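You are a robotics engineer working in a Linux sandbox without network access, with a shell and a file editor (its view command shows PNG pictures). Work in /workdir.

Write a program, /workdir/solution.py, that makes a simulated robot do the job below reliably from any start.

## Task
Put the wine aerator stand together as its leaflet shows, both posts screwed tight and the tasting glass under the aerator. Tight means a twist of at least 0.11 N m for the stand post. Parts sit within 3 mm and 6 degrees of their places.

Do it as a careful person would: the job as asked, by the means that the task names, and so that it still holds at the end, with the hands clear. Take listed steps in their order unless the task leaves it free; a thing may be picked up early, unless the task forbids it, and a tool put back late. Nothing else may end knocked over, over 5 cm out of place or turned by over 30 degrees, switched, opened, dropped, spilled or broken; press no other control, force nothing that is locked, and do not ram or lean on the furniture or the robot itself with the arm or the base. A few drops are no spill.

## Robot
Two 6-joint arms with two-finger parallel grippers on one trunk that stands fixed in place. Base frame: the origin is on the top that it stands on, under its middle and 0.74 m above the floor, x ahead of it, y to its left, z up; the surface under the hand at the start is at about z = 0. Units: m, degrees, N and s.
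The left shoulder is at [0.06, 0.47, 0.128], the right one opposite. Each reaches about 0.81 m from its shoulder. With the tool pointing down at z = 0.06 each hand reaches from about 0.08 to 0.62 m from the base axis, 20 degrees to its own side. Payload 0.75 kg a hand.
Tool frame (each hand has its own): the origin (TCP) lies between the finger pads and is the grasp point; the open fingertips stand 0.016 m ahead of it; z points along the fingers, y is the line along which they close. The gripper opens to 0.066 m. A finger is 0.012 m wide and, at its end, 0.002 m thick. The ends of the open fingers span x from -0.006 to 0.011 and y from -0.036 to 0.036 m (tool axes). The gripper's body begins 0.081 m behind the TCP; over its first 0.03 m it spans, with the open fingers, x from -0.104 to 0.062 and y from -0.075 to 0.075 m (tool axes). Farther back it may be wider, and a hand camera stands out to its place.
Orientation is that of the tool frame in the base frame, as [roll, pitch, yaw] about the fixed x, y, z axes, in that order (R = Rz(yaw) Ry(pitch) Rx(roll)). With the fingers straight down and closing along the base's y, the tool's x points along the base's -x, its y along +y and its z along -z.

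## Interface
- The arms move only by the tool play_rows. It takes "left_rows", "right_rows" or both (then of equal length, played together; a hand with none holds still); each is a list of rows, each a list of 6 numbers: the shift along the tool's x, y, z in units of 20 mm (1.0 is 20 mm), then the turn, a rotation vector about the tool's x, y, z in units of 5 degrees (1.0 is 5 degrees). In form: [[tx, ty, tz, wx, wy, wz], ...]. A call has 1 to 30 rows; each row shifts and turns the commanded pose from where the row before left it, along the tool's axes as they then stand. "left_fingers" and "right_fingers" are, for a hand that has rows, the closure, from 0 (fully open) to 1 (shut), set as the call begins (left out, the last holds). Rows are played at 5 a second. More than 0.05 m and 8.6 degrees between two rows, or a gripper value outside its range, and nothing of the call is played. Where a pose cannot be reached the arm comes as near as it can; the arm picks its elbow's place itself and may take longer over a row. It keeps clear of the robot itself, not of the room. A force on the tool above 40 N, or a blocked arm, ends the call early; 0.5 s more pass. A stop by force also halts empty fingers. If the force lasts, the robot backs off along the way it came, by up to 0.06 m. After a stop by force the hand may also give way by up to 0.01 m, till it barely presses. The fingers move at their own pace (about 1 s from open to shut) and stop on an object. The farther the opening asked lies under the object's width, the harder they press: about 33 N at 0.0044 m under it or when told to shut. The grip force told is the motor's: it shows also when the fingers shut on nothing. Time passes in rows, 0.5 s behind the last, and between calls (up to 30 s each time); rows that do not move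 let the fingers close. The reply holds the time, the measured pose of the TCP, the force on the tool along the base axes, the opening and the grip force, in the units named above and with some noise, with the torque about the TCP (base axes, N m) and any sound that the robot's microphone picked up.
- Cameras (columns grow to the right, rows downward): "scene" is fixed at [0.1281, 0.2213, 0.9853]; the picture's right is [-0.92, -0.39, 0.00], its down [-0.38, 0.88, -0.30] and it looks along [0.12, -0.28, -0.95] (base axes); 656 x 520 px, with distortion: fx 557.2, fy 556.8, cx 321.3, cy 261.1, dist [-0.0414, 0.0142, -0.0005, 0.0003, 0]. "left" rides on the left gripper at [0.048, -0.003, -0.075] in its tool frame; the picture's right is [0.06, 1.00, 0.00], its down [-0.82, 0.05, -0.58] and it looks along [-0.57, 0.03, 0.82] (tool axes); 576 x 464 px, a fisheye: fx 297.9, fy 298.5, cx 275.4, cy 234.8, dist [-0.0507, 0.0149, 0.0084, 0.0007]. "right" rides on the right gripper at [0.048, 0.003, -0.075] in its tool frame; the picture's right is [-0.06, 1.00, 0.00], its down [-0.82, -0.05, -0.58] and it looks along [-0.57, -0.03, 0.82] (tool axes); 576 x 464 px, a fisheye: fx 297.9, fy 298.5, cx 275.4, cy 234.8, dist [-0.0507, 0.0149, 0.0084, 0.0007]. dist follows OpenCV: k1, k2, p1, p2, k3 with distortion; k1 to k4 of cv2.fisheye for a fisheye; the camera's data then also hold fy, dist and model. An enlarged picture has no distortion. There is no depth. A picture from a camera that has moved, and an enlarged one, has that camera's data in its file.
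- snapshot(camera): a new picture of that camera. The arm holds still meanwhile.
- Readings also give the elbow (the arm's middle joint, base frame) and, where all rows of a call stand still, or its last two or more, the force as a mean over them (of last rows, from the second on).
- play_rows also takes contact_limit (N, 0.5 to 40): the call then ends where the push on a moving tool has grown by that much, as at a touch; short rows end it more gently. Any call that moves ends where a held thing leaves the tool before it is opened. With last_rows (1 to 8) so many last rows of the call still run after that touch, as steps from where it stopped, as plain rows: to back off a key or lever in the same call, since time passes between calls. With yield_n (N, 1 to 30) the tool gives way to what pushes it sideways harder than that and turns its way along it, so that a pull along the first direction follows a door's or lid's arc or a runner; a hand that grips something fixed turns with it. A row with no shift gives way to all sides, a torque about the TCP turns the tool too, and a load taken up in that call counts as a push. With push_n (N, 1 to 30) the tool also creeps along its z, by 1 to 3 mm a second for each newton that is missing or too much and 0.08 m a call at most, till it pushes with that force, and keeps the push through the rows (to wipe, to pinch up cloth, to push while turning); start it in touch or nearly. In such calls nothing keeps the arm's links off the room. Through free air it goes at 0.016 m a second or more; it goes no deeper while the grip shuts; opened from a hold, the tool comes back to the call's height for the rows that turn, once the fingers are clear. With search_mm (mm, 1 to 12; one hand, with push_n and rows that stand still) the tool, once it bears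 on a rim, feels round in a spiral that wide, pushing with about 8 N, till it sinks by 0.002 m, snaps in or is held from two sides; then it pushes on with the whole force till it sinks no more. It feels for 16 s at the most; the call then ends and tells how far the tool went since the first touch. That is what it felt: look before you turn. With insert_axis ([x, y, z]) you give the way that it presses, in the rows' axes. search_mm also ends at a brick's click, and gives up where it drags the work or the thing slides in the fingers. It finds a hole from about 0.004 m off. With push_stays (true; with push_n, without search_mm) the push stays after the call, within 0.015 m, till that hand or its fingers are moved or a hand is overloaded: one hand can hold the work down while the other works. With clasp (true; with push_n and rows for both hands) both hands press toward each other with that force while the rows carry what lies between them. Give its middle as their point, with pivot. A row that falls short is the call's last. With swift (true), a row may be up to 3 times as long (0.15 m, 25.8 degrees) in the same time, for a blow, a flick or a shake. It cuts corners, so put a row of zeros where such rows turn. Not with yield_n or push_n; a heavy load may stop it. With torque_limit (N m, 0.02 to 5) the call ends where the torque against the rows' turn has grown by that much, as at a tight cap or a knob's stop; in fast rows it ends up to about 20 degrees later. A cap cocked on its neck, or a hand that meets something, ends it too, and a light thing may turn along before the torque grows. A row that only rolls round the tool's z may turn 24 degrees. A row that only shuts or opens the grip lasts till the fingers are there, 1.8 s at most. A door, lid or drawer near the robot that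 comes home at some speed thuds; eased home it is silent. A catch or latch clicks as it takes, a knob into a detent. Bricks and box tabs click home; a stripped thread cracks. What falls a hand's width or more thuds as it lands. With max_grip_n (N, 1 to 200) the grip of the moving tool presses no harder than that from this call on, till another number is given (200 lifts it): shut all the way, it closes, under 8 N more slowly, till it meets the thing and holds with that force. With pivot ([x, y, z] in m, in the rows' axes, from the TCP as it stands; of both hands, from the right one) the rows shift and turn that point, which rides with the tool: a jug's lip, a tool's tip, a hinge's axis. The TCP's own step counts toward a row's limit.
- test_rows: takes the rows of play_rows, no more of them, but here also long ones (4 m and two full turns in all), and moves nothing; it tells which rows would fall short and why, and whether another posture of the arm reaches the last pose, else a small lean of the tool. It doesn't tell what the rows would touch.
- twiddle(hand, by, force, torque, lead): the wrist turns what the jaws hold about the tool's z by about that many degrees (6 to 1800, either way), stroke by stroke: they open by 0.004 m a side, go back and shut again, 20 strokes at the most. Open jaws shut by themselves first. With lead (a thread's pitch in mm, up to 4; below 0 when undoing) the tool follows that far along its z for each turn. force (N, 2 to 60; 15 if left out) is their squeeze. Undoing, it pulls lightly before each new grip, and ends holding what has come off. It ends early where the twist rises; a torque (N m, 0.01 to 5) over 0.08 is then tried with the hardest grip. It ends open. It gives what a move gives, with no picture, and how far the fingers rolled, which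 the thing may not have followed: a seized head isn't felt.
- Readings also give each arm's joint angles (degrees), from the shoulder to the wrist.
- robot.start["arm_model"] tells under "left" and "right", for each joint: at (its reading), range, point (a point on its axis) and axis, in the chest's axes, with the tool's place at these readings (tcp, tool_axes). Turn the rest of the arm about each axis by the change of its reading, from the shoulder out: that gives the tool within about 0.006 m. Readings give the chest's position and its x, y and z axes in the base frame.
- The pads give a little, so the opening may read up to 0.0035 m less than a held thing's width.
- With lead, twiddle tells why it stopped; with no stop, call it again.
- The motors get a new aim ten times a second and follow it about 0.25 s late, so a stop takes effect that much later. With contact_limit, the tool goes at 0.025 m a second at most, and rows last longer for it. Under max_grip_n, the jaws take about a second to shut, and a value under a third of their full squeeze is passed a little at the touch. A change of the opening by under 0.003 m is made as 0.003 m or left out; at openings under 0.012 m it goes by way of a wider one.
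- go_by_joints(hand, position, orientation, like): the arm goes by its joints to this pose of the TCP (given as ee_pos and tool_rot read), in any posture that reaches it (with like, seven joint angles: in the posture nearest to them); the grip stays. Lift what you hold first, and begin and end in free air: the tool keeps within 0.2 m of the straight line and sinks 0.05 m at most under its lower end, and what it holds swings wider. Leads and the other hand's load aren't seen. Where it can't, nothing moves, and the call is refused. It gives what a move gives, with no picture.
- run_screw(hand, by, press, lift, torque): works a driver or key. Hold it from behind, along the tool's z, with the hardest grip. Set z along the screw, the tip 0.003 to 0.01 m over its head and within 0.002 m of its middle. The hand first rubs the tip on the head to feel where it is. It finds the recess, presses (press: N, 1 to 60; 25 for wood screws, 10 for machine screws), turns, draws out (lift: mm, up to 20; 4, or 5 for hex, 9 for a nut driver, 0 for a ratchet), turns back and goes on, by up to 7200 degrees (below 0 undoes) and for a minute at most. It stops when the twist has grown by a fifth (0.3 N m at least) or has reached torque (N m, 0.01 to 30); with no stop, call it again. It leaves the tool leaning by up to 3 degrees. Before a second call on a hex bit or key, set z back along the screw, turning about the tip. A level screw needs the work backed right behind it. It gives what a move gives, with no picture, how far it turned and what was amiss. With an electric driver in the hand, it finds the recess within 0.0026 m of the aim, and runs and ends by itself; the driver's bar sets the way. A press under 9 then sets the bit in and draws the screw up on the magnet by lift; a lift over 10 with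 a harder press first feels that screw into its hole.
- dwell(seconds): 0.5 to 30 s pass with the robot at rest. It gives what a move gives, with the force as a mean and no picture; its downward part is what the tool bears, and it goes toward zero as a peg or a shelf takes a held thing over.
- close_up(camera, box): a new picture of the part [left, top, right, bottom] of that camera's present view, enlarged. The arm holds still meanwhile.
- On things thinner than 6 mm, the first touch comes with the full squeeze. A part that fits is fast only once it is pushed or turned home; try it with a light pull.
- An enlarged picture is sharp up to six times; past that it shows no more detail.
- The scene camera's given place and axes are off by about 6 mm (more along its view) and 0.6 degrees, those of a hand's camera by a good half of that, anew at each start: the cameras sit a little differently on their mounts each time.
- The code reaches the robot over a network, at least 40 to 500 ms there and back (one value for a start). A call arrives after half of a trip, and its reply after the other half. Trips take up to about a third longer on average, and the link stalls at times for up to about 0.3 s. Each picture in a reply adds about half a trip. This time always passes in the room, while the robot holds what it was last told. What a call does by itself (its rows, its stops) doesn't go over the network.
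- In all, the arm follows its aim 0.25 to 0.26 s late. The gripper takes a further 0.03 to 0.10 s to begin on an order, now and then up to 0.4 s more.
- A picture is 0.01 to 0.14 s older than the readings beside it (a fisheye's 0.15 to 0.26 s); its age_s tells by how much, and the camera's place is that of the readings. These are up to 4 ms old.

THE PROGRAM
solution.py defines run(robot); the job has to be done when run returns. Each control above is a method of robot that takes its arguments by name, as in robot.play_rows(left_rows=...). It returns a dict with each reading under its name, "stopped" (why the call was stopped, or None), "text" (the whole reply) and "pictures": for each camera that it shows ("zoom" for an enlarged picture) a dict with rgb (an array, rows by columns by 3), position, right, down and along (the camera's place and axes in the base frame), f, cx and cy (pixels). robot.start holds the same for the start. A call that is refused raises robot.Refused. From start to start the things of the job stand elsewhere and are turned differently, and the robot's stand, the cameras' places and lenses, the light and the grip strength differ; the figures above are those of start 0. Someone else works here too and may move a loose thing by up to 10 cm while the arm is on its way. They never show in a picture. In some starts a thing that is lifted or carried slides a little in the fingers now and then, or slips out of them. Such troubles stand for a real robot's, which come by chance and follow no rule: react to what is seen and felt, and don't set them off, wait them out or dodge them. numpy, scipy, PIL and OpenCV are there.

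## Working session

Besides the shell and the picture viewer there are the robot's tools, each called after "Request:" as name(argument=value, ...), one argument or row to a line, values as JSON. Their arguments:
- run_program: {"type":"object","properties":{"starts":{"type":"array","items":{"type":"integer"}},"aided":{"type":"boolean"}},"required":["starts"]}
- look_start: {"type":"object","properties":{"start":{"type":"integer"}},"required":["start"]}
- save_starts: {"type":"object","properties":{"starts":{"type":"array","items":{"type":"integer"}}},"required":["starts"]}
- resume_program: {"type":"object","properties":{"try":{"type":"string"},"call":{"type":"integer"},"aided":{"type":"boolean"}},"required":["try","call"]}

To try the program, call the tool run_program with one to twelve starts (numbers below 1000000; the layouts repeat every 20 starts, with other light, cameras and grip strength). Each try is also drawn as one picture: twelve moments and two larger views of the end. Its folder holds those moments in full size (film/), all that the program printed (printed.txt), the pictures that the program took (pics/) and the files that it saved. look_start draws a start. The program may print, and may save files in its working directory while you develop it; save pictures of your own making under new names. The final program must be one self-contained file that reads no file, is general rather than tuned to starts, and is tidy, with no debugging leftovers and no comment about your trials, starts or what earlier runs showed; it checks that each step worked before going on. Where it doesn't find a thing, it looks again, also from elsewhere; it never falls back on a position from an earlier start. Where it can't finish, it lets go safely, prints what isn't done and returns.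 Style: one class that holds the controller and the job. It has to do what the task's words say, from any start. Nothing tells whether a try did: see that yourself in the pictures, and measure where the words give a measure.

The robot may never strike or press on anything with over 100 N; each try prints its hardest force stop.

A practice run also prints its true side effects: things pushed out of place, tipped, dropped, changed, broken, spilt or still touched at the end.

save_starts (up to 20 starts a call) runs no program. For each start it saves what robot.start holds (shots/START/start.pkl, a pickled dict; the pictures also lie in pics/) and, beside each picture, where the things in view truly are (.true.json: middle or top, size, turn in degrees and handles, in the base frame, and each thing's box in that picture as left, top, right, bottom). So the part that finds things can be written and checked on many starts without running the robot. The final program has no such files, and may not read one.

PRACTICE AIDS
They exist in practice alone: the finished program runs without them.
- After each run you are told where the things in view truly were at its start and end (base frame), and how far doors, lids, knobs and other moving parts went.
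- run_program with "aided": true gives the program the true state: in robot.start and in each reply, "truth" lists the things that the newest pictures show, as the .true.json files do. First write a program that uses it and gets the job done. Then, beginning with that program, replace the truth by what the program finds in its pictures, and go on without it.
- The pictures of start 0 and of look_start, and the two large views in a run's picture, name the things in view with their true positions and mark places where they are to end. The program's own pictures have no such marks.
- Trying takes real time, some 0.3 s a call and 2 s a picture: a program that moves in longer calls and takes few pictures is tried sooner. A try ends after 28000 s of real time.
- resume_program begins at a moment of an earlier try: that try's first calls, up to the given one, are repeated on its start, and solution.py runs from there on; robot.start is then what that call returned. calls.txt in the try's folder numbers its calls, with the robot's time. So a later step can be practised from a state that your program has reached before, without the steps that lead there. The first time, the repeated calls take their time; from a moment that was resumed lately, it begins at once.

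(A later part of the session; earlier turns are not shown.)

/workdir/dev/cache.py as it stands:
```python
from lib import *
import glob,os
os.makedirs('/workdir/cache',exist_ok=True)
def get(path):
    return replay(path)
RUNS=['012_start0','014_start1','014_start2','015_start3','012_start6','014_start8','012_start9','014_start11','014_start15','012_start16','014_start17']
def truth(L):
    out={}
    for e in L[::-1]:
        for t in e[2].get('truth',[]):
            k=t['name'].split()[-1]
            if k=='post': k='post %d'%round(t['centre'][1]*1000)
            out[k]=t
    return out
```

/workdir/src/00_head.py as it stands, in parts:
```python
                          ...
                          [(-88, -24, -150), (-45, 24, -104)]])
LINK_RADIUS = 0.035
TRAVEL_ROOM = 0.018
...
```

```bash
cd /workdir; sed -n 1,330p src/60_controller.py
```

```text
class StandAssembler:
    """Drives both arms and does the job."""

    def __init__(self, robot):
        self.robot = robot
        self.arms = [make_arm(side, robot.start) for side in ("left", "right")]
        self.things = {}
        self.placed = []
        self.first_stud = 0.0
        self.searched = False

    def say(self, *a):  # DBG
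        print(f"[{getattr(self.robot, 'n', 0)}]", *(round(float(x), 4 if abs(x) < .1 else 2) if isinstance(x, (float, np.floating)) else x for x in a), flush=True)  # DBG
  # DBG
    # ------------------------------------------------------------ moving

    def take_readings(self, reply):
        for arm in self.arms:
            joints = backward(arm.shoulder, read_pose(reply, arm.side))
            band = np.inf if arm.pressing else friction_band(joints)
            arm.slack = np.clip(arm.slack - (joints - arm.joints), -band, band)
            arm.joints, arm.gap = joints, reply[f"{arm.side}_finger_gap"]
        return reply

    def tool(self, arm):
        return true_tool(arm, arm.joints)

    def play(self, arm, rows, **options):
        if "fingers" in options:
            options[f"{arm.side}_fingers"] = float(np.clip(options.pop("fingers"), 0, 1))
        return self.take_readings(self.robot.play_rows(**{f"{arm.side}_rows": rows}, **options))

    def follow(self, arm, path, stride, **options):
        """Leads the joints through the path, each command ahead by what the joint's friction swallows."""
        commands = [arm.joints + arm.slack]
        for before, after in zip([arm.joints, *path], path):
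            band = friction_band(after)
            lead = np.where(np.abs(after - before) > DEAD_BAND, np.sign(after - before) * band,
                            np.clip(commands[-1] - before, -band, band))
            commands.append(after + lead)
        fine = np.vstack([commands[:1], *(np.linspace(a, b, 9)[1:] for a, b in zip(commands, commands[1:]))])
        way = np.r_[0, np.cumsum(step_sizes(forward(arm.shoulder, fine)[0]) + 1e-9)]
        count = int(1.57 * way[-1] / stride) + 1
        marks = way[-1] * (1 - np.cos(np.linspace(0, np.pi, count + 1))) / 2
        commands = np.column_stack([np.interp(marks, way, column) for column in fine.T])
        for first in range(0, count, 29):
            part = commands[first:first + 30]
            arm.slack = arm.slack + part[-1] - part[0]
            reply = self.play(arm, rows_along(forward(arm.shoulder, part)[0]) + [[0.0] * 6], **options)
            if reply["stopped"]:
                arm.slack, arm.pressing = np.zeros(6), False
                raise RuntimeError(f"the {arm.side} arm was stopped: {reply['stopped']}")

    def slide(self, arm, goal, stride=0.015):
        """Moves the tool straight to a pose."""
        start = self.tool(arm)
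        count = int(step_sizes(np.array([start, goal]))[0] / 0.015) + 1
        path = joints_for(arm, np.array(between(start, goal, count)))
        if not path.any(1).all():
            raise RuntimeError(f"the {arm.side} arm cannot reach far enough")
        self.follow(arm, path, stride)

    def settle(self, arm, goal, point=(0, 0, 0), tolerance=0.0008, slop=0.002):
        """Corrects the tool until a point that rides with it is where the goal puts it; slop is for the height."""
        for _ in range(6):
            tool = self.tool(arm)
            miss = apply(goal, point) - apply(tool, point)
            if np.hypot(*miss[:2]) < tolerance and abs(miss[2]) < slop \
                    and np.linalg.norm(difference(goal, tool)[3:]) < 0.012:
                return
            self.slide(arm, goal)

    def obstacles(self, but=()):
        """Everything to keep off. Until the parts are found, all the space that they may stand in counts."""
        bodies = [(SHAPES["table"], frame((0.3, 0, -SHAPES["table"].height))), (SHAPES["trunk"], np.eye(4)),
                  *((SHAPES["arm stand"], frame((*arm.shoulder[:2], 0))) for arm in self.arms)]
        if "board" in self.things:
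            bodies.append((SHAPES["leaflet"], self.things["board"].pose @ LEAFLET))
        if "base" not in self.things:
            bodies.append((SHAPES["unknown"], frame((0.3, 0, 0))))
        return bodies + self.bodies(but)

    def travel(self, arm, goal):
        """Takes the arm, and what it holds, through free air to a posture."""
        load = [apply(arm.grip, surface_points(arm.held.shape))] if arm.held else []
        self.follow(arm, route(arm, goal, self.obstacles(but=[arm.held]), load), 0.025 if arm.held else 0.04)

    def own_side(self, arm, position, heading=0, lean=0):
        """The posture for a pose that is given for the left arm; mirrored for the right one."""
        sign = np.sign(arm.shoulder[1])
        return joints_for(arm, tool_pose(np.multiply(position, (1, sign, 1)), sign * heading, lean))

    def park(self, arm):
        goal = self.own_side(arm, PARKED)
        if np.abs(goal - arm.joints).max() > 0.1:
            self.travel(arm, goal)

    def set_gap(self, arm, gap, **options):
        return self.play(arm, [[0.0] * 6] * 3, fingers=1 - gap / OPEN, **options)

    # ------------------------------------------------------------ looking

    def bodies(self, but=()):
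        """Everything that is known to be there, as (shape, pose)."""
        for arm in self.arms:
            if arm.held:
                arm.held.pose = self.tool(arm) @ arm.grip
        return [(shape, thing.pose @ place) for thing in self.things.values() if not any(thing is b for b in but)
                for shape, place in thing.members]

    def shoot(self, arm):
        """A picture from the resting hand, placed by what is known of the arm."""
        self.play(arm, [[0.0] * 6])
        view = make_view(self.robot.snapshot(camera=arm.side)["pictures"][arm.side])
        view.arm, view.joints, view.gap, view.frame = arm, arm.joints, arm.gap, view.usable
        return view

    def calibrate_mount(self, arm, views):
        """Finds out how the camera sits on the gripper from where it sees the fingers."""
        mount = true_mount(arm)
        local = [SimpleNamespace(**{**vars(view), "pose": mount, "usable": view.frame}) for view in views]
        found = fit(local, lambda view, _: finger_outline(view.gap), np.eye(4), np.diag(ERROR_SIZES[3]), mount[:3, 3])
        if found.score > 0.4:
            learn(arm, lambda errors: true_mount(arm, errors), inverse(found.pose) @ mount,
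                  found.information / len(views))

    def firm_parts(self):
        return [self.things[name] for name in ("base", *self.placed[:2]) if name in self.things]

    def locate(self, view):
        """Places a hand camera's view by the board and the base in it, and learns the arm's errors from that."""
        def camera(errors):
            return true_camera(arm, view.joints, errors)

        arm = view.arm
        forget_drift(arm, view.joints)
        view.pose, view.usable = camera(arm.errors), view.frame.copy()
        mask_fingers(view, true_mount(arm), view.gap)
        slope = sensitivity(arm, camera)
        marks = [self.things["board"], *self.firm_parts()]
        members = [(shape, thing.pose @ place) for thing in marks for shape, place in thing.members]
        found = fit([view], outliner(members, self.bodies(but=marks)), np.eye(4),
                    np.linalg.cholesky(slope @ arm.covariance @ slope.T), view.pose[:3, 3])
        view.score = found.score
        if found.score > 0.35:
            learn(arm, camera, inverse(found.pose) @ view.pose, found.information)
            view.pose = camera(arm.errors)
        return view

    def look(self, arm):
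        return self.locate(self.shoot(arm))

    def survey(self):
        """Pictures of the whole work area from both hands."""
        views = []
        for arm in self.arms:
            for place in SURVEY:
                goal = self.own_side(arm, *place)
                if arm_room(arm, goal[None], self.obstacles(), arm.gap)[0] > TRAVEL_ROOM:
                    self.travel(arm, goal)
                    views.append(self.shoot(arm))
            self.park(arm)
        return views

    def calibrate(self, views, board_doubt):
        """Learns both arms' errors afresh from the views, and moves the board to where the arms agree that it is."""
        for arm in self.arms:
            sizes = ERROR_SIZES.copy()
            sizes[0, :2] += board_doubt
            arm.errors, arm.covariance = np.zeros(sizes.shape), np.diag(sizes.ravel() ** 2)
            self.calibrate_mount(arm, [view for view in views if view.arm is arm])
        for view in views:
            self.locate(view)
        for view in views:
            self.locate(view)
        if board_doubt:
            left, right = (arm.errors[0, :2] for arm in self.arms)
            turn = (left[0] - right[0]) / (self.arms[0].shoulder[1] - self.arms[1].shoulder[1])
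            board = self.things["board"]
            board.pose = spun(turn) @ frame((*-(left + right) / 2, 0)) @ board.pose

    def inspect(self, arm, target, count, distance=0.09):
        """Up to so many close pictures of a point, from directions as different as the arm can manage."""
        tools = np.array([tool_pose(target, heading, lean) @ spun(np.radians(roll)) @ frame((-0.012, 0, -distance))
                          for heading in range(0, 360, 30) for lean in (0, 20, 40) for roll in (0, 90, 180, 270)
                          if lean or not roll])
        joints = joints_for(arm, tools)
        tools, joints = tools[in_range(joints)], joints[in_range(joints)]
        eyes = (tools @ true_mount(arm))[:, :3, 3]
        blocked = [is_hidden(target[None] + 0.04 * unit(eye - target), eye, self.bodies())[0] for eye in eyes]
        cost = 0.05 * np.abs(joints - arm.joints).max(1) + np.array(blocked)
        cost[arm_room(arm, joints, self.obstacles(), arm.gap) < TRAVEL_ROOM] = np.inf
        views = []
        while len(views) < count and np.isfinite(cost).any():
            best = np.argmin(cost)
            cost[best] = np.inf
            try:
                self.travel(arm, joints[best])
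            except RuntimeError:
                continue
            views.append(self.look(arm))
            cost += np.exp(4 * (unit(eyes - target) @ unit(eyes[best] - target) - 1))
        return views

    def refit(self, thing, views, across, up, tilt, start=None):
        """Fits a thing to the views that show it best, given how far it may be off (metres and degrees)."""
        start = thing.pose if start is None else start
        centre = middle(thing, start)
        turn = tilt if thing.shape.round else np.degrees(across / thing.shape.reach)
        return fit(nearest(views, centre, 6), outliner(thing.members, self.bodies(but=[thing])), start,
                   spread(across, up, tilt, turn), centre)

    def candidates(self, kind, views, filled, count):
        """Fits of a kind of thing at its likeliest places, best first; no more are tried once one leaves no doubt."""
        sure, rests = RESTS[kind]
        thing, found = make_thing(kind, np.eye(4)), []
        others = [body for body in self.obstacles() if body[0] is not SHAPES["unknown"]]
        for tilt, perch in rests:
            for pose in guesses(thing.shape, tilt, perch, filled[..., int(kind == "aerator")],
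                                self.things["board"].pose, others, count):
                doubt = (0.003, 7) if tilt % 180 else (0.0012, 1)
                result = self.refit(thing, views, 0.007, *doubt, pose)
                if result.score > 0.55 * sure:
                    again = self.refit(thing, views, 0.007 if result.score < sure else 0.002, *doubt, result.pose)
                    sunk = (grounded(thing.shape, again.pose, self.things["board"].pose) - again.pose)[2, 3]
                    result = again if abs(sunk + perch) < 0.005 else result
                result.score *= 0.85 if tilt == 180 else 1
                found.append(result)
                if result.score > sure:
                    return [result]
        return sorted(found, key=lambda result: -result.score)

    def adopt(self, name, pose, views):
        thing = self.things[name] = make_thing(name.split()[-1], pose)
        if is_plumb(pose):
            thing.pose = self.refit(thing, views, 0.001, 0.001, 0, levelled(pose, middle(thing))).pose

    def identify(self, views):
        """Takes in the missing things that the views show beyond doubt. Returns the candidates for the others."""
        doubtful = {}
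        for count in (3, 5, 12):
            missing = [name for name in NAMES if name not in self.things]
            if missing:
                filled = vote(views, self.things["board"].pose, self.obstacles())
            for name in missing:
                kind = name.split()[-1]
                found = doubtful[name] = self.candidates(kind, views, filled, count)
                if found and found[0].score > RESTS[kind][0] * (0.85 if count == 12 else 1):
                    self.adopt(name, doubtful.pop(name)[0].pose, views)
        return doubtful

    def track_stand(self, views, across=0.0015):
        """Follows the base, which lies loose, with all that stands on it."""
        base, firm = self.things["base"], self.firm_parts()
        members = [(shape, inverse(base.pose) @ thing.pose @ place) for thing in firm for shape, place in thing.members]
        found = fit(views, outliner(members, self.bodies(but=firm)), base.pose, spread(across, 0, 0, 600 * across))
        self.say('stand', found.score, found.count, mm(difference(found.pose, base.pose)))  # DBG
        if found.score < 0.22:
            raise RuntimeError("the base is not where it was")
        motion = found.pose @ inverse(base.pose)
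        for name in "base", *self.placed:
            self.things[name].pose = motion @ self.things[name].pose

    def track(self, thing, views, across, up, tilt, start=None):
        """Updates a thing's pose from the views; tells whether they show it there."""
        found = self.refit(thing, views, across, up, tilt, start)
        self.say('track', thing.kind, found.score, found.count, mm(difference(found.pose, thing.pose)))  # DBG
        seen = found.score > 0.62 * RESTS[thing.kind][0]
        if seen:
            thing.pose = found.pose
        return seen

    def track_held(self, arm, view):
        """Finds out how the held thing lies in the fingers, where it can slide along the pads and turn between them."""
        thing, tool = arm.held, self.tool(arm)
        outline_of = outliner(thing.members, self.bodies(but=[thing]))
        axes = np.kron(np.eye(2), tool[:3, :3])
        for slack in (1, 4):
            doubt = np.diag([0.0015 * slack, 0.0004, 0.001 * slack, *np.radians([0.7, 2 * slack, 0.7])])
            found = fit([view], outline_of, tool @ arm.grip, axes @ doubt, apply(tool, PAD))
            self.say('held', slack, found.score, found.count, mm(axes.T @ difference(found.pose, tool @ arm.grip)))  # DBG
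            if found.score > 0.62 * RESTS[thing.kind][0]:
                arm.grip, thing.pose = inverse(tool) @ found.pose, found.pose
                return
        raise RuntimeError(f"the {thing.kind} cannot be made out in the fingers")

    def search(self, views):
        """Finds the missing things in the views, with a closer look at whatever only might be one of them."""
        for name, found in self.identify(views).items():
            for candidate in found[:2]:
                if name not in self.things and candidate.score > 0.17:
                    spot = middle(make_thing(name.split()[-1], candidate.pose))
                    arm = self.arms[int(spot[1] < 0)]
                    self.take_over(arm)
                    views = views + self.inspect(arm, spot, 3, 0.14)
                    self.identify(views)

    def take_stock(self):
        """Calibrates the arms on the board and finds everything on it."""
        views = self.survey()
        self.calibrate(views, 0.02)
        self.calibrate(views, 0)
        self.search(views)
        self.calibrate(views, 0)
        for name in set(NAMES) & set(self.things):
            self.track(self.things[name], views, 0.001, 0.001, 0 if is_plumb(self.things[name].pose) else 1)

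    def look_again(self):
        """Goes over the work area anew: confirms what is known, and searches for what is not."""
        views = [self.locate(view) for view in self.survey()]
        for name in set(self.things) - {"board", *self.placed}:
            thing = self.things[name]
            if not self.track(thing, views, 0.003, 0.001, 0 if is_plumb(thing.pose) else 3):
                del self.things[name]
        self.search(views)

    # ------------------------------------------------------------ handling

    def seat(self, name):
        support, height = SEATS[name]
        across = {"first post": self.first_stud, "second post": -self.first_stud}.get(name, 0)
        return self.things[support].pose @ frame((0, across, height))

    def is_seated(self, name):
        """Whether a part, as last seen, sits in its seat; a post rests a little high until it is screwed down."""
        thing = self.things[name]
        pose = inverse(self.seat(name)) @ thing.pose
        self.say('SEAT', name, pose[:3, 3] * 1e3, tilt_of(pose), np.degrees(np.arctan2(pose[1, 0], pose[0, 0])))  # DBG
```

```bash
cd /workdir; sed -n 330,600p src/60_controller.py; cat dev/main.py dev/logged.py dev/build.py
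```

```text
        self.say('SEAT', name, pose[:3, 3] * 1e3, tilt_of(pose), np.degrees(np.arctan2(pose[1, 0], pose[0, 0])))  # DBG
        square = thing.shape.round or abs(pose[1, 0]) < 0.03
        return square and tilt_of(pose) < 3 and np.hypot(*pose[:2, 3]) < 0.002 \
            and pose[2, 3] < (0.0085 if thing.kind == "post" else 0.003)

    def take_over(self, arm):
        for other in self.arms:
            if other is not arm:
                self.park(other)

    def pick(self, arm, name, tool):
        """Takes up a thing with the tool at about this pose, and lifts it free."""
        thing = self.things[name]
        grip = inverse(tool) @ thing.pose
        self.take_over(arm)
        self.set_gap(arm, opening_for(thing))
        self.travel(arm, joints_for(arm, backed_off(thing, thing.pose, tool)))
        if not self.track(thing, [self.look(arm)], 0.003, 0.0003, 0 if is_plumb(thing.pose) else 2):
            del self.things[name]
            raise RuntimeError(f"the {name} is not where it was")
        tool = thing.pose @ inverse(grip)
        self.settle(arm, backed_off(thing, thing.pose, tool), PAD, 0.0012, 0.003)
        self.slide(arm, tool, 0.008)
        self.settle(arm, tool, PAD, 0.001, 0.0012)
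        self.say('at grasp', mm(difference(self.tool(arm), tool)))  # DBG
        self.set_gap(arm, 0)
        self.say('gap', arm.gap)  # DBG
        if not has_hold(arm, thing):
            self.set_gap(arm, opening_for(thing))
            self.slide(arm, backed_off(thing, thing.pose, tool), 0.008)
            del self.things[name]
            raise RuntimeError(f"the fingers did not close on the {name} properly")
        height = clearing(thing, thing.pose, self.obstacles(but=[thing]))
        arm.held, arm.grip = thing, inverse(self.tool(arm)) @ thing.pose
        arm.grip[1, 3] -= apply(arm.grip, (0, 0, HOLDS[thing.kind][1]))[1]
        self.slide(arm, raised(self.tool(arm), height), 0.008)
        self.track_held(arm, self.look(arm))

    def carry(self, arm, poses):
        """Takes the held thing to above the handiest of these poses; returns that one, turned as the thing will be."""
        thing, bodies = arm.held, self.obstacles(but=[arm.held])
        options = np.array([pose @ symmetries(thing.shape) for pose in poses])
        costs = np.array([grasp_costs(arm, thing, turns[0], turns @ inverse(arm.grip), bodies) for turns in options])
        if not np.isfinite(costs).any():
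            raise RuntimeError(f"the {thing.kind} cannot be set down the way it is held")
        pose = options.reshape(-1, 4, 4)[costs.argmin()]
        self.travel(arm, joints_for(arm, raised(pose @ inverse(arm.grip), clearing(thing, pose, bodies))))
        return pose

    def lower(self, arm, goal):
        """Lets the held thing down in small steps, until it bears. Returns how far above the goal it stays."""
        def height():
            return (self.tool(arm) @ arm.grip - goal @ arm.grip)[2, 3]

        arm.pressing = True
        for aim in np.linspace(height(), -0.003, int(height() / 0.003) + 3)[1:]:
            before = height()
            self.slide(arm, raised(goal, aim))
            self.say('  lower', round(aim * 1e3, 1), (self.tool(arm) @ arm.grip - goal @ arm.grip)[:3, 3] * 1e3)  # DBG
            if height() > aim + 0.0035 and height() > before - 0.001:
                break
        return height()

    def put(self, arm, name):
        """Sets the held part into its seat, and lets go of it once it is seen to sit there."""
        def sight():
            view = self.look(arm)
            self.track_stand([view])
            if support is not self.things["base"]:
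                self.track(support, [view], 0.001, 0, 0)
            self.track_held(arm, view)
            return self.seat(name) @ turn @ inverse(arm.grip)

        support, depth = self.things[SEATS[name][0]], HOLDS[arm.held.kind][2]
        turn = inverse(self.seat(name)) @ self.carry(arm, [self.seat(name)])
        goal = sight()
        for _ in range(8):
            self.slide(arm, raised(goal, depth + 0.007), 0.008)
            arm.pressing = False
            goal = sight()
            self.settle(arm, raised(goal, depth + 0.004), arm.grip[:3, 3], 0.0007)
            if self.lower(arm, goal) < max(depth - 0.003, 0.005):
                goal = sight()
                if self.is_seated(name):
                    return self.let_go(arm)
        self.slide(arm, raised(goal, depth + 0.015), 0.008)
        arm.pressing = False
        raise RuntimeError(f"the {name} does not go into its seat")

    def set_down(self, arm, poses):
        """Rests the held thing at one of these poses, and sees how it stays."""
        thing, pose = arm.held, self.carry(arm, poses)
        self.track_held(arm, self.look(arm))
        goal = pose @ inverse(arm.grip)
        self.settle(arm, raised(goal, HOLDS[thing.kind][2] + 0.005), arm.grip[:3, 3], 0.001)
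        self.lower(arm, goal)
        self.let_go(arm)
        self.track(thing, [self.look(arm)], 0.003, 0.001, 0 if is_plumb(pose) else 4,
                   levelled(thing.pose, middle(thing)) if is_plumb(pose) else None)

    def let_go(self, arm):
        """Eases off, opens the fingers and draws them back."""
        thing = arm.held
        self.follow(arm, [arm.joints], 0.008)
        thing.pose = self.tool(arm) @ arm.grip
        self.set_gap(arm, opening_for(thing))
        arm.held, arm.pressing = None, False
        self.slide(arm, backed_off(thing, thing.pose, self.tool(arm)), 0.008)

    def resting_places(self, thing):
        poses = spare_poses(thing, self.things["board"].pose, self.obstacles(but=[thing]))
        if thing.kind == "aerator" and "block" in self.things:
            poses.append(raised(self.things["block"].pose, 0.002))
        return poses

    def bring(self, name):
        """Moves a part into its seat or, where no grasp suits both ends, to a place from which one does."""
        thing = self.things[name]
        bodies = self.obstacles(but=[thing])
        here, there = (grasp_table(self.arms, thing, pose, bodies) for pose in (thing.pose, self.seat(name)))
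        (stop, side, hold), cost = first_leg([here, there])
        if cost > (here.costs.min() + there.costs.min()) + 3.2:
            stops = [grasp_table(self.arms, thing, pose, bodies) for pose in self.resting_places(thing)]
            (stop, side, hold), cost = first_leg([here, *stops, there])
        self.say('PLAN', name, 'LR'[side], 180 - tilt_of(holds_of(thing)[0][hold]), cost, stop is there or (stop.pose[:3, 3], tilt_of(stop.pose)))  # DBG
        if not np.isfinite(cost):
            del self.things[name]
            raise RuntimeError(f"no hand can take the {name} to its place")
        arm = self.arms[side]
        self.pick(arm, name, here.tools[side, hold])
        if stop is not there:
            return self.set_down(arm, [stop.pose])
        self.put(arm, name)
        view = self.look(arm)
        self.track_stand([view])
        if not self.track(thing, [view], 0.0015, 0.0007, 1.5):
            del self.things[name]
            raise RuntimeError(f"the {name} did not stay in its seat")

    # ------------------------------------------------------------ screwing

    def twist(self, arm, degrees, sink):
        """Rolls the tool the tightening way while it sinks. Returns the torque that the wrist is left with."""
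        count = int(degrees / 8) + 1
        reply = self.play(arm, [[0.0, 0.0, sink / 0.02 / count, 0.0, 0.0, degrees / 5 / count]] * count)
        arm.slack[5] = FRICTION[5]
        if reply["stopped"]:
            raise RuntimeError(f"the {arm.side} hand was stopped while turning: {reply['stopped']}")
        return float(np.dot(reply[f"{arm.side}_ft_torque"], self.tool(arm)[:3, 2]))

    def stroke(self, arm, end, friction):
        """Turns the gripped post until the wrist is at its end. Tells whether the post got tight on the way."""
        twists = [0.0, 0.0]
        while arm.joints[5] < end - 0.1 and np.mean(twists[-3:]) < TIGHT and min(twists[-6:]) < 0.1:
            stiff = twists[-1] > 0.1
            degrees = min(10 if stiff else 30, np.degrees(end - arm.joints[5]))
            twists.append(self.twist(arm, degrees, 0.001 if stiff else PITCH * degrees / 360) - friction)
        self.say('stroke', friction, np.array(twists[2:]))  # DBG
        return np.mean(twists[-3:]) > TIGHT or min(twists[-6:]) > 0.1 and np.mean(twists[-6:]) > 0.13

    def screw(self, name):
        """Screws down a post that stands on its stud, stroke by stroke, with the wrist's axis on the post's."""
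        def grasp():
            return tool_pose(apply(post.pose, (0, 0, SCREW_HEIGHT)))

        def sight():
            view = self.look(arm)
            self.track_stand([view], 0.003)
            post.pose = self.seat(name)
            if not self.track(post, [view], 0.001, 0.002, 0.3):
                raise RuntimeError(f"the {name} is no longer on its stud")

        post = self.things[name]
        arm = min(self.arms, key=lambda arm: np.linalg.norm(arm.shoulder - post.pose[:3, 3]))
        rolls = np.radians(np.arange(-145, 146, 5))
        rolls = [roll for roll in rolls if in_range(rolled(arm, grasp(), roll))]
        if not rolls:
            raise RuntimeError(f"no hand reaches over the {name}")
        self.take_over(arm)
        self.set_gap(arm, opening_for(post))
        self.travel(arm, rolled(arm, backed_off(post, post.pose, grasp()), rolls[0] + 0.5))
        sight()
        self.slide(arm, true_tool(arm, rolled(arm, grasp(), rolls[0] + 0.5)), 0.008)
        friction = np.mean([self.twist(arm, 10, 0) for _ in range(5)])
        tight = False
        for _ in range(9):
            self.follow(arm, [rolled(arm, grasp(), rolls[0])], 0.04)
            sight()
            self.settle(arm, true_tool(arm, rolled(arm, grasp(), rolls[0])), PAD * (0, 0, 1), 0.0008, 0.004)
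            self.set_gap(arm, 0)
            tight = has_hold(arm, post) and self.stroke(arm, rolls[-1], friction)
            self.set_gap(arm, opening_for(post))
            if tight:
                break
        self.slide(arm, backed_off(post, post.pose, self.tool(arm)), 0.008)
        sight()
        if not tight or not self.is_seated(name):
            raise RuntimeError(f"the {name} does not get tight")
        post.pose = self.seat(name)

    # ------------------------------------------------------------ the job

    def advance(self):
        """Does the next thing that the leaflet asks for."""
        name = list(SEATS)[len(self.placed)]
        if set(NAMES) - {"block"} - set(self.things) and not self.searched:
            self.searched = True
            return self.look_again()
        self.searched = False
        if not {"base", name} <= set(self.things):
            raise RuntimeError(f"the {name if 'base' in self.things else 'base'} is nowhere to be seen")
        if not self.placed and not self.first_stud:
            self.first_stud = -POST_Y * np.sign(apply(inverse(self.things["base"].pose), self.things[name].pose[:3, 3])[1])
        if not self.is_seated(name):
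            self.bring(name)
        if self.is_seated(name):
            if self.things[name].kind == "post":
                self.screw(name)
            self.placed.append(name)

    def recover(self):
        """Brings both hands, empty and open, out of the way."""
        for arm in self.arms:
            self.play(arm, [[0.0] * 6] * 3)
            arm.pressing = False
            if arm.held and has_hold(arm, arm.held):
                self.slide(arm, raised(self.tool(arm), 0.015), 0.008)
                self.set_down(arm, self.resting_places(arm.held))
            elif arm.held:
                self.things = {name: thing for name, thing in self.things.items() if thing is not arm.held}
                arm.held = None
            if arm.gap < 0.03:
                self.set_gap(arm, 0.04)
            if arm_room(arm, arm.joints[None], self.obstacles(), arm.gap)[0] < TRAVEL_ROOM:
                self.slide(arm, self.tool(arm) @ frame((0, 0, -0.05)), 0.008)
            self.park(arm)

    def work(self):
        self.things["board"] = make_thing("board", find_board(make_view(self.robot.start["pictures"]["scene"])).pose)
        self.take_stock()
        trouble = None
        for _ in range(30):
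            try:
                if trouble:
                    self.recover()
                trouble = None
                if len(self.placed) == len(SEATS):
                    break
                self.advance()
            except (RuntimeError, self.robot.Refused) as error:
                trouble = error
                self.say('TROUBLE', error)  # DBG
        self.recover()
        print("Not done:", [name for name in SEATS if name not in self.placed], trouble)
def run(robot):
    StandAssembler(Logged(robot)).work()
import pickle
np.set_printoptions(precision=2,suppress=True,linewidth=170)
class Logged:
    def __init__(s,robot):
        s.r=robot;s.start=robot.start;s.Refused=robot.Refused;s.note=None;s.n=0;s.add('start',{},robot.start)
    def add(s,n,k,r):
        r=dict(r);s.last=r;s.n+=1
        if 'truth' in r: s.truth=r['truth']
        r['pictures']={c:dict(p,rgb=cv2.imencode('.png',p['rgb'],[cv2.IMWRITE_PNG_COMPRESSION,1])[1]) for c,p in r.get('pictures',{}).items()}
        with open('log.pkl','ab') as f: pickle.dump((n,k,r,s.note),f)
    def __getattr__(s,n):
        def f(**k):
            r=getattr(s.r,n)(**k); s.add(n,k,r); return r
        return f
def mm(d): return np.r_[d[:3]*1e3,np.degrees(d[3:])]
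def from_truth(job,start):
    n=0
    for t in start['truth']:
        k=t['name'].split()[-1];c=t['centre']
        if k=='board': job.things[k]=make_thing(k,frame((c[0],c[1],0)))
        elif k=='post': n+=1;job.things[f'post {n}']=make_thing(k,frame((c[0],c[1],.01)))
        elif k in SHAPES: job.things[k]=make_thing(k,frame((c[0],c[1],t['foot_top_z'][0])))
def spy(job,p,w=.08):
    v=make_view(job.robot.start['pictures']['scene']);c=project(v,np.array(p));w=w*v.focal[0]/np.linalg.norm(v.pose[:3,3]-p)
    return job.robot.close_up(camera='scene',box=[int(c[0]-w*1.26),int(c[1]-w),int(c[0]+w*1.26),int(c[1]+w)])
def zoom(job,arm,p,w=.04):
    v=make_view(job.robot.start['pictures'][arm.side]);v.pose=true_camera(arm,arm.joints);c=project(v,np.array(p));w=w*v.focal[0]/np.linalg.norm(v.pose[:3,3]-p)
    w=min(w,200);c=np.clip(c,(w*1.24+1,w+1),(575-w*1.24,463-w))
    return job.robot.close_up(camera=arm.side,box=[int(c[0]-w*1.24),int(c[1]-w),int(c[0]+w*1.24),int(c[1]+w)])
"""build.py [experiment.py]: src/*.py (+ logging wrapper + experiment) -> solution.py"""
import sys,glob
src=''.join(open(f).read() for f in sorted(glob.glob('/workdir/src/*.py')))
if len(sys.argv)>1:
    src+='\n'+open('/workdir/dev/logged.py').read()+'\n'+open(sys.argv[1]).read()
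open('/workdir/solution.py','w').write(src)
compile(src,'solution.py','exec')
```

```bash
cd /workdir; cat src/30_edges.py src/50_finding.py; cat dev/lib.py dev/t11.py dev/t12.py dev/t13.py
```

```text
# ---------------------------------------------------------------- fitting outlines to pictures

def trace(view, outline, pose, pivot):
    """Pixels, image normals and motion Jacobian of the outline points that the view can show."""
    points = apply(pose, outline[:, 0])
    pixels = project(view, points)
    shown = sample(view.usable, pixels) > 0.99
    outline, points, pixels = outline[shown], points[shown], pixels[shown]
    slope = np.stack([project(view, points + 1e-5 * axis) - pixels for axis in np.eye(3)], -1) / 1e-5
    along = unit(np.einsum("nij,nj->ni", slope, outline[:, 1] @ pose[:3, :3].T))
    normals = along[:, ::-1] * [1, -1]
    push = np.einsum("ni,nij->nj", normals, slope)
    side = np.where(np.sum(push * (outline[:, 2] @ pose[:3, :3].T), 1) < 0, -1, 1)[:, None]
    normals, push = normals * side, push * side
    return outline, pixels, normals, np.hstack([push, np.cross(points - pivot, push)])


def find_edges(view, pixels, normals, tones, reach):
    """Offsets (pixels) and strengths (0 to 1) of the clearest edges along each normal.

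    A tone is the colour change expected outwards across the edge; without one any change counts.
    """
    steps = np.arange(-reach - 1.5, reach + 1.51, 0.5)
    line = pixels[:, None] + normals[:, None] * steps[:, None]
    along = (normals[:, ::-1] * [1, -1])[:, None]
    profile = sum(sample(view.rgb, line + along * k) for k in (-1.5, -0.5, 0.5, 1.5)) / 4
    change = (profile[:, 4:] - profile[:, :-4] + 2 * (profile[:, 3:-1] - profile[:, 1:-3])) / 2
    level = (profile[:, 4:] + profile[:, :-4]) / 2 + 25
    toned = np.einsum("nmc,nc->nm", change / level, tones)
    size = np.linalg.norm(change, axis=2) / np.sqrt(3)
    contrast = np.where(tones.any(1)[:, None], toned, size / level.mean(2))
    before, here, after = size[:, :-2], size[:, 1:-1], size[:, 2:]
    peak = (here > before) & (here >= after) & (sample(view.usable, line[:, 3:-3]) > 0.5)
    strength = np.clip((contrast[:, 1:-1] - 0.03) / (np.abs(contrast[:, 1:-1]) + 0.06), 0, 1) * peak
    offset = steps[3:-3] + 0.25 * (before - after) / np.minimum(before - 2 * here + after, -1e-6) * peak
    best = np.argsort(-strength, axis=1)[:, :3 + int(reach) // 2]
    return np.take_along_axis(offset, best, 1), np.take_along_axis(strength, best, 1)


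def best_sample(offsets, strengths, jacobian, rng):
    """Annealed random search for the step (in standard deviations) that lays most points on edges."""
    reach = np.abs(offsets).max() + 4
    grid = np.arange(-reach, reach, 0.25)
    index = np.arange(len(offsets))
    scale = np.sqrt(np.mean(np.sum(jacobian ** 2, 1)))
    seeds, width = np.zeros((1, jacobian.shape[1])), 1.25
    while True:
        blur = max(0.7, 0.35 * width * scale)
        table = np.max(strengths[..., None] * np.exp(-0.5 * ((grid - offsets[..., None]) / blur) ** 2), 1)
        steps = seeds[rng.integers(len(seeds), size=1200)] + width * rng.normal(size=(1200, seeds.shape[1]))
        steps[:len(seeds)] = seeds
        cells = np.clip((steps @ jacobian.T + reach) * 4 + 0.5, 0, len(grid) - 1).astype(int)
        score = table[index, cells].mean(1) - 0.002 * np.sum(steps ** 2, 1)
        seeds = steps[np.argsort(-score)[:24]]
        if width * scale < 1.2:
            return seeds[0]
        width *= 0.55


def fit(views, outline_of, start, doubt, pivot=None):
    """Fit a pose to the edges in the views; outline_of(view, pose) gives the points to look for.

    Returns the pose, its information matrix, the share of the points that lie on edges and their number.
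    """
    pivot = start[:3, 3] if pivot is None else pivot
    rng = np.random.default_rng(0)
    total = np.zeros(doubt.shape[1])
    result = SimpleNamespace(pose=start, information=np.zeros((6, 6)), score=0.0, count=0)
    for narrowing in (1.0, 0.25, 0.0, 0.0):
        found = []
        for view in views:
            outline = outline_of(view, result.pose)
            if len(outline):
                found.append((view, *trace(view, outline, result.pose, pivot + doubt[:3] @ total)))
        found = [item for item in found if len(item[1])]
        if sum(len(item[1]) for item in found) < 12:
            return SimpleNamespace(pose=start, information=np.zeros((6, 6)), score=0.0, count=0)
        motion = np.vstack([item[4] for item in found])
        jacobian = motion @ doubt
        reach = np.clip(3 * narrowing * np.percentile(np.linalg.norm(jacobian, axis=1), 90), 3, 60)
        edges = [find_edges(view, pixels, normals, outline[:, 3], reach)
                 for view, outline, pixels, normals, _ in found]
        offsets, strengths = (np.vstack(column) for column in zip(*edges))
        step = np.zeros(len(total))
        if narrowing:
            step = narrowing * best_sample(offsets, strengths, narrowing * jacobian, rng)
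        for width in (1.5, 1.0, 1.0, 0.7, 0.7, 0.7):
            gaps = offsets - (jacobian @ step)[:, None]
            weights = strengths * np.exp(-0.5 * (gaps / width) ** 2)
            pick = np.arange(len(gaps)), np.argmax(weights, 1)
            weight = weights[pick] / EDGE_NOISE ** 2
            normal = jacobian.T @ (jacobian * weight[:, None]) + np.eye(len(step))
            step += np.linalg.solve(normal, jacobian.T @ (weight * gaps[pick]) - total - step)
        total += step
        result = SimpleNamespace(
            pose=displaced(start, doubt @ total, pivot), information=motion.T @ (motion * weight[:, None]),
            score=float(weights[pick].mean()), count=len(gaps))
    return result


# ---------------------------------------------------------------- finding things

def find_board(view):
    """The work board's pose from an overview: the rectangle with most green inside its border and least outside."""
    smooth = cv2.GaussianBlur(view.rgb, (0, 0), 1.5)
    redness = np.log((smooth[..., 0] + 8) / (smooth[..., 1] + 8))
    lit = smooth[..., 1] > 40
    green = np.clip((np.percentile(redness[lit], 3) + 0.12 - redness) / 0.04, 0, 1) * lit
    shape = SHAPES["board"]
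    border = slab_outline(shape, np.array([0, 0, 1.0]))[::2]
    shifts = np.mgrid[0.15:0.55:0.008, -0.2:0.2:0.008, 0:1].reshape(3, -1).T
    best = (-1, None)
    for angle in np.radians(np.arange(-12, 13, 2)):
        inner, outer = (sample(green, project(view, shifts[:, None] + apply(spun(angle), border[:, 0] + k * border[:, 2])))
                        for k in (-0.01, 0.01))
        score = (inner - outer).mean(1)
        if score.max() > best[0]:
            best = score.max(), frame(shifts[score.argmax()]) @ spun(angle)
    return fit([view], outliner([(shape, np.eye(4))]), best[1], spread(0.005, 0, 0, 1))


def ground_height(board, points):
    on_board = np.all(np.abs(apply(inverse(board), points)[..., :2]) < SHAPES["board"].half, -1)
    return on_board * SHAPES["board"].height


def grounded(shape, pose, board):
    """The pose raised or lowered until the shape touches the board or the table."""
    points = apply(pose, surface_points(shape))
    return raised(pose, np.max(ground_height(board, points) - points[:, 2]))


def corners_in(view, points):
    return np.int32(np.clip(project(view, points), -5000, 5000))


def patch_mask(view, pose, low, high):
    """Marks the pixels that show a level rectangle."""
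    corners = [(low[0], low[1], 0), (high[0], low[1], 0), (high[0], high[1], 0), (low[0], high[1], 0)]
    border = apply(pose, np.vstack([np.linspace(a, b, 40) for a, b in zip(corners, corners[1:] + corners[:1])]))
    return cv2.fillPoly(np.zeros(view.usable.shape, np.uint8), [corners_in(view, border)], 1)


def clues(view, board, unexplained):
    """For each pixel, from 0 to 1: how little it looks like the mat or the table top behind it, and how red it is."""
    shades = np.log(cv2.GaussianBlur(view.rgb, (0, 0), 1.0) + 10)
    points = WORK_AREA.reshape(-1, 3).copy()
    points[:, 2] = ground_height(board, points)
    pixels, half = project(view, points), SHAPES["board"].half
    mat, foot = (patch_mask(view, raised(board, z), -half, half) for z in (SHAPES["board"].height, 0))
    least = np.full(mat.shape, 99, np.float32)
    for chosen, area in (points[:, 2] > 0, mat), (points[:, 2] == 0, 1 - mat):
        colours = sample(shades, pixels[chosen & (sample(unexplained, pixels) > 0.99)])
        if len(colours) > 100:
            mean, scatter = np.median(colours, 0), np.eye(3) * 0.03 ** 2 + 0.3 ** 2
            for _ in range(4):
                far = np.sum((colours - mean) @ np.linalg.inv(scatter) * (colours - mean), 1)
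                typical = colours[far <= np.percentile(far, 72)]
                mean, scatter = typical.mean(0), 1.8 * np.cov(typical.T) + np.eye(3) * 0.008 ** 2 + 0.07 ** 2
            far = np.sqrt(np.sum((shades - mean) @ np.linalg.inv(scatter) * (shades - mean), 2))
            least = np.where(area > 0, far, least)
    rim = cv2.dilate(mat | foot, np.ones((5, 5))) > cv2.erode(mat, np.ones((5, 5)))
    odd, red = ~rim * (least - 2) / 2.5, (shades[..., 0] - shades[..., 1] - 0.45) / 0.2
    return np.float32(np.clip(np.dstack([odd, red]), 0, 1))


def vote(views, board, bodies):
    """For each cell of the work area, layer by layer above the ground, how much of each clue the views see there.

    What shows one of the known bodies, or lies beyond the work area, has no say.
    """
    cells = WORK_AREA + np.arange(0.5, 30)[:, None, None, None] * (0, 0, CELL)
    cells[..., 2] += ground_height(board, WORK_AREA)
    known = [apply(pose, surface_points(shape)) for shape, pose in bodies if shape.reach < 0.35]
    filled, weights = 0, 0.3
    for view in views:
        unexplained = view.usable * patch_mask(view, np.eye(4), (-0.01, -0.55), (board[0, 3] + 0.175, 0.55))
        for points in known:
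            ahead = points[unit(apply(inverse(view.pose), points))[:, 2] > 0.3]
            if len(ahead):
                cv2.fillConvexPoly(unexplained, cv2.convexHull(corners_in(view, ahead)), 0)
        unexplained, pixels = cv2.erode(unexplained, np.ones((5, 5))), project(view, cells)
        weight = sample(unexplained, pixels) * 0.06 / np.sum((cells - view.pose[:3, 3]) ** 2, -1).clip(0.02, 0.2)
        filled = filled + weight[..., None] * sample(clues(view, board, unexplained), pixels)
        weights = weights + weight
    return np.float32(filled / weights[..., None])


def overlap(points, bodies):
    """The greatest share of the points that lies within one of the bodies."""
    shares = [distance_to(shape, apply(inverse(pose), points)) <= 0 if shape.round
              else is_solid(shape, apply(inverse(pose), points)) for shape, pose in bodies]
    return np.mean(shares, 1).max()


def guesses(shape, tilt, perch, filled, board, bodies, count):
    """Poses with this tilt and height over the ground, clear of the bodies, at which the shape covers much that is filled, with little around."""
    surface = surface_points(shape)
    probes = np.random.default_rng(0).uniform(-0.02, 0.02, (6000, 3)) + np.resize(surface, (6000, 3))
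    distances = distance_to(shape, probes)
    inside = probes[distances <= 0 if shape.round else is_solid(shape, probes)][:120]
    around = probes[(distances > 0.003) & (distances < 0.018)][:200]
    pad = int(shape.reach / CELL) + 6
    windows = sliding_window_view(np.pad(filled, ((0, 0), (pad, pad), (pad, pad))), filled.shape[1:], (1, 2))
    found = []
    for heading in [0] if shape.round and tilt % 180 == 0 else range(0, 360 if tilt else 180, 15):
        turn = spun(np.radians(heading)) @ frame(rotvec=(0, np.radians(tilt), 0)) @ frame((0, 0, -shape.height / 2))
        turn = raised(turn, perch - apply(turn, surface)[:, 2].min())
        means = []
        for points in apply(turn, inside), apply(turn, around):
            x, y, z = np.int32(np.floor(points / CELL + (pad + 0.5, pad + 0.5, 0))).T
            keep = (z >= 0) & (z < len(filled))
            means.append(windows[z[keep], x[keep], y[keep]].mean(0))
        score = means[0] - 0.7 * means[1]
        peaks = (score == cv2.dilate(score, np.ones((9, 9)))) & (score > 0.02)
        found += [(value, frame(place) @ turn) for value, place in zip(score[peaks], WORK_AREA[peaks])]
    chosen = []
    for _, pose in sorted(found, key=lambda item: -item[0])[:300]:
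        pose = raised(grounded(shape, pose, board), perch)
        if all(mismatch(shape, pose, other) > 0.4 * shape.reach for other in chosen) \
                and overlap(apply(pose, inside), bodies) < 0.12:
            chosen.append(pose)
            if len(chosen) == count:
                break
    return chosen


def mismatch(shape, pose, other):
    """How far the ends of a shape lie apart in two poses."""
    if shape.round:
        ends = np.array([(0, 0, 0), (0, 0, max(shape.height, shape.radius))])
        return np.linalg.norm(apply(pose, ends) - apply(other, ends), axis=1).max()
    ends = np.array([(0, side * shape.half[1], shape.height / 2) for side in (1, -1)])
    return min(np.linalg.norm(apply(pose, ends) - apply(other, order), axis=1).max() for order in (ends, ends[::-1]))


def middle(thing, pose=None):
    return apply(thing.pose if pose is None else pose, (0, 0, thing.shape.height / 2))


def nearest(views, point, count):
    """The views that show a point from closest by."""
    return sorted(views, key=lambda view: np.linalg.norm(view.pose[:3, 3] - point)
                  - sample(view.usable, project(view, point[None]))[0])[:count]


def is_plumb(pose):
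    return abs(pose[2, 2]) > 0.997


def levelled(pose, pivot):
    """The pose turned about a pivot until its z axis is plumb."""
    axis = pose[:3, 2]
    turn = np.cross(axis, (0, 0, np.sign(axis[2])))
    return displaced(pose, np.r_[0, 0, 0, unit(turn) * np.arcsin(np.linalg.norm(turn))], pivot)
import sys,glob; sys.path.insert(0,'/workdir/dev'); sys.path.insert(0,'/workdir')
import json,pickle,time
from base import load
from m import montage
exec(compile(''.join(open(f).read() for f in sorted(glob.glob('/workdir/src/*.py'))),'/workdir/dev/_cat.py','exec'))
open('/workdir/dev/_cat.py','w').write(''.join(open(f).read() for f in sorted(glob.glob('/workdir/src/*.py'))))
np.set_printoptions(precision=2,suppress=True,linewidth=170)
def pic(f):
    p=json.load(open(f+'.json'));p['rgb']=cv2.imread(f+'.png')[...,::-1].copy();return p
def overlay(v,items,sc=1,crop=None):
    im=cv2.resize(v.rgb.astype(np.uint8),None,fx=sc,fy=sc,interpolation=cv2.INTER_CUBIC);allp=[]
    for of,T in items:
        o=of(v,T)
        if not len(o): continue
        o,p,n,_=trace(v,o,T,T[:3,3])
        if not len(o): continue
        off,st=find_edges(v,p,n,o[:,3],3);w=(st*np.exp(-.5*(off/.7)**2)).max(1);allp.append(p)
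        for q,ww in zip(p,w): cv2.circle(im,tuple(int(x) for x in np.round(((q+.5)*sc-.5)*16)),16,(0,255,0) if ww>.2 else (0,60,255),-1,cv2.LINE_AA,4)
    if crop and allp:
        c=((np.vstack(allp).min(0)+np.vstack(allp).max(0))/2*sc).astype(int);x=np.clip(c[0]-crop//2,0,max(0,im.shape[1]-crop));y=np.clip(c[1]-crop//2,0,max(0,im.shape[0]-crop))
        im=im[y:y+crop,x:x+crop]
    return im
def lying(c,tilt,az,h):
    T=spun(np.radians(az))@frame(rotvec=(0,np.radians(tilt),0));T[:3,3]=np.array(c)-T[:3,2]*h/2;return T
def replay(path):
    """job + survey views from a logged run"""
    L=load(path+'/log.pkl');job=StandAssembler(SimpleNamespace(start=L[0][2]));views=[]
    for e in L[1:]:
        if e[0]=='play_rows': job.take_readings(e[2])
        elif e[0]=='snapshot' and e[1]['camera']!='scene':
            arm=job.arms[e[1]['camera']=='right'];v=make_view(e[2]['pictures'][arm.side]);v.arm,v.joints,v.gap,v.frame=arm,arm.joints,arm.gap,v.usable;v.note=e[3];views.append(v)
    job.things['board']=make_thing('board',find_board(make_view(L[0][2]['pictures']['scene'])).pose)
    job.calibrate(views[:12],.02);job.calibrate(views[:12],0)
    return job,views,L
def mm(d): return np.r_[d[:3]*1e3,np.degrees(d[3:])]
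from cache import *
def world(s):
    st=pickle.load(open(f'/workdir/shots/{s}/start.pkl','rb'));job=StandAssembler(SimpleNamespace(start=st))
    T={t['name'].split()[-1]:t for t in json.load(open(f'/workdir/shots/{s}/pics/000_scene.true.json'))['things']}
    B=frame((*T['base']['centre'][:2],.01));th=job.things
    th['board']=make_thing('board',B@frame((.02,0,-.01)));th['base']=make_thing('base',B);th['block']=make_thing('block',B@frame((-.04,-.17,0)))
    th['bridge']=make_thing('bridge',B@frame((.105,-.23,.01)));th['first post']=make_thing('post',B@frame((.09,.17,0)));th['second post']=make_thing('post',B@frame((.09,.255,0)))
    AZ={(0,'aerator'):-95,(17,'aerator'):180,(1,'glass'):180,(16,'glass'):-139}
    for k in('dish','glass','aerator','strainer'): th[k]=make_thing(k,lying(T[k]['centre'],T[k]['tilt'],AZ.get((s,k),180),SHAPES[k].height))
    return job
if __name__=='__main__':
  for s in range(int(sys.argv[1]),20,2):
    job=world(s);B=job.things['base'].pose;out=[];t0=time.time()
    for n,seat in(('first post',(0,-POST_Y,.016)),('second post',(0,POST_Y,.016)),('dish',(0,0,.012)),('glass',(0,0,.016)),('bridge',(0,0,.151)),('aerator',(0,0,.113)),('strainer',(0,0,.184))):
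        th=job.things[n];bod=job.obstacles(but=[th]);tb=[grasp_table(job.arms,th,P,bod) for P in(th.pose,B@frame(seat))]
        (t,a,h),c=first_leg(tb);H=holds_of(th)[0][h]
        out.append(f"{n[:3]} {'LR'[a]}{180-tilt_of(H):3.0f} {c-1.5:.1f}" if np.isfinite(c) else f"{n[:3]} NONE {tb[0].costs.min(1)} {tb[1].costs.min(1)}")
        th.pose=B@frame(seat)
    print(f'{s:2} {time.time()-t0:.0f}s',' | '.join(out))
from t11 import *
job=world(3);B=job.things['base'].pose
job.things['first post'].pose=B@frame((0,-POST_Y,.016));job.things['second post'].pose=B@frame((0,POST_Y,.016))
th=job.things['dish'];bod=job.obstacles(but=[th]);seat=B@frame((0,0,.012))
posts=[(job.things[n].shape,job.things[n].pose) for n in('first post','second post')]
for lean in range(0,71,10):
  for arm in job.arms:
    tools=np.array([seat@spun(np.radians(a))@tool_pose((0,0,.0135),90,lean)@frame(-PAD) for a in range(0,360,2)])
    q=joints_for(arm,tools);ok=in_range(q);back=backed_off(th,seat,tools)
    r=np.min([room(t,np.vstack([GRIPPER_BODY,*finger_points(OPEN)]),posts) for t in(tools,back,raised(tools,.028))],0)
    i=np.argmax(np.where(ok,r,-1));print(lean,arm.side,2*i,round(r[i]*1e3,1),np.degrees(q[i]).round(),'floor',room(tools[i:i+1],np.vstack(finger_points(OPEN)),[(SHAPES['base'],B)])*1e3)
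from lib import *
out,mount,sh=pickle.load(open('/workdir/runs/017_start4/grip.pkl','rb'));ims=[]
for pose,q,T,z,*_ in out:
    v=make_view(z);nom=forward(sh,q)[0]@mount;v.pose=pose@inverse(nom)@v.pose
    im=np.uint8(255*(v.rgb/255)**.55).copy()
    for lo,hi in GRIPPER_BOXES:
        C=np.array([(x,y,zz) for x in(lo[0],hi[0]) for y in(lo[1],hi[1]) for zz in(lo[2],hi[2])])/1e3;P=project(v,apply(T,C))
        for i in range(8):
            for b in(1,2,4):
                if not i&b: cv2.line(im,tuple(map(int,P[i])),tuple(map(int,P[i|b])),(0,200,0),1,cv2.LINE_AA)
    for sgn in(1,-1):
        c=np.array([sgn*50.6+3,sgn*36.7]);
        for r,z0,z1 in((11,10,-115),(4.8,-115,-127)):
            for zz in(z0,z1):
                P=project(v,apply(T,np.array([(c[0]+r*np.cos(a),c[1]+r*np.sin(a),zz) for a in np.linspace(0,6.28,30)])/1e3));cv2.polylines(im,[np.int32(P)],False,(255,0,0),1,cv2.LINE_AA)
    ims.append(im);print(im.shape,apply(inverse(T),pose[:3,3])*1e3)
montage(ims,'/workdir/v/a.png',2,1.2)
```

```bash
cd /workdir; python3 - <<'E'
import re
s=open('src/00_head.py').read()
a=s.index('GRIPPER_BOXES');b=s.index('LINK_RADIUS')
s=s[:a]+'''GRIPPER_BOXES = np.array([[(-20, -75, -99), (20, 75, -74)], [(-30, -24, -99), (31, 24, -91)],
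                          [(-65, -18, -138), (20, 18, -104)], [(-34, -34, -170), (31, 34, -138)],
                          [(38, -10, -100), (62, 10, -73)], [(-118, -24, -135), (-88, 24, -96)],
                          [(-88, -24, -150), (-68, 24, -104)]])
'''+s[b:]
open('src/00_head.py','w').write(s)
E
cd dev; export OMP_NUM_THREADS=1; python3 t13.py; python3 t12.py & python3 t11.py 0; wait
```

```text
(576, 576, 3) [  1.38 307.21 -60.61]
(576, 576, 3) [-306.07    5.32  -57.49]
(576, 576, 3) [307.41   1.95 -52.57]
(576, 576, 3) [-214.22  219.55  -54.82]
0 left 146 6.4 [-61.  43.  59.  -0.  78.  63.] floor [3.5]
0 right 34 6.4 [ 61.  43.  59.  -0.  78. -63.] floor [3.5]
10 left 146 0.1 [-57.  39.  66. -10.  71.  70.] floor [2.55]
10 right 34 0.1 [ 57.  39.  66.  10.  71. -69.] floor [2.55]
20 left 138 0.0 [-53.  39.  69. -21.  70.  85.] floor [1.81]
20 right 0 0.0 [ 57.  31.  83.  14.  50. -41.] floor [1.81]
30 left 98 0.0 [-51.  57.  37. -26. 101. 119.] floor [1.3]
30 right 0 0.0 [ 54.  28.  92.  28.  39. -54.] floor [1.3]
40 left 270 0.3 [-74.  35.  82.  46.  59. -98.] floor [1.05]
40 right 270 0.3 [ 74.  35.  82. -46.  59.  98.] floor [1.05]
50 left 270 5.0 [ -77.   37.   85.   59.   61. -109.] floor [1.05]
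50 right 270 5.0 [ 77.  37.  85. -59.  61. 109.] floor [1.05]
60 left 270 7.8 [ -80.   39.   87.   70.   65. -119.] floor [1.3]
60 right 270 7.8 [ 80.  39.  87. -70.  65. 119.] floor [1.3]
70 left 270 9.4 [ -82.   43.   88.   80.   71. -128.] floor [1.81]
70 right 270 9.4 [ 82.  43.  88. -80.  71. 128.] floor [1.81]
 0 4s fir L 20 0.1 | sec L  0 0.0 | dis L 50 2.4 | gla R  0 0.3 | bri R 10 0.1 | aer R 30 0.6 | str R 20 0.9
 2 5s fir L 20 0.1 | sec L  0 0.0 | dis L 50 2.5 | gla L  0 0.2 | bri R 10 0.1 | aer R 20 0.1 | str L 20 0.8
 4 4s fir L 30 0.2 | sec L 10 0.0 | dis NONE [0.   0.27] [inf inf] | gla L 50 1.7 | bri R  0 0.0 | aer R 10 0.1 | str R 10 0.8
 6 4s fir L 30 0.2 | sec L 10 0.0 | dis NONE [0.04 0.  ] [inf inf] | gla R  0 0.2 | bri R  0 0.0 | aer R 10 0.1 | str R 10 0.8
 8 4s fir L 20 0.1 | sec L  0 0.0 | dis L 50 2.5 | gla L  0 0.3 | bri R 10 0.1 | aer R 20 0.2 | str R 20 0.9
10 4s fir L 30 0.2 | sec L 10 0.0 | dis NONE [0.   0.04] [inf inf] | gla R  0 0.2 | bri R  0 0.0 | aer R 10 0.1 | str R 10 0.8
12 4s fir L 30 0.2 | sec L 10 0.0 | dis NONE [0.   0.08] [inf inf] | gla NONE [0.   0.34] [ inf 0.23] | bri R  0 0.0 | aer R 10 0.1 | str R 10 0.8
14 5s fir L 20 0.1 | sec L  0 0.0 | dis L 50 2.5 | gla L  0 0.3 | bri R 10 0.1 | aer R 20 0.2 | str L 20 0.8
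16 4s fir L 20 0.1 | sec L  0 0.0 | dis L 50 2.4 | gla NONE [0.39 0.38] [0.23 0.23] | bri R 10 0.1 | aer L 20 0.1 | str R 10 0.8
18 5s fir L 20 0.1 | sec L  0 0.0 | dis L 60 2.1 | gla L  0 0.3 | bri R 10 0.1 | aer R 20 0.2 | str R 20 0.9
```

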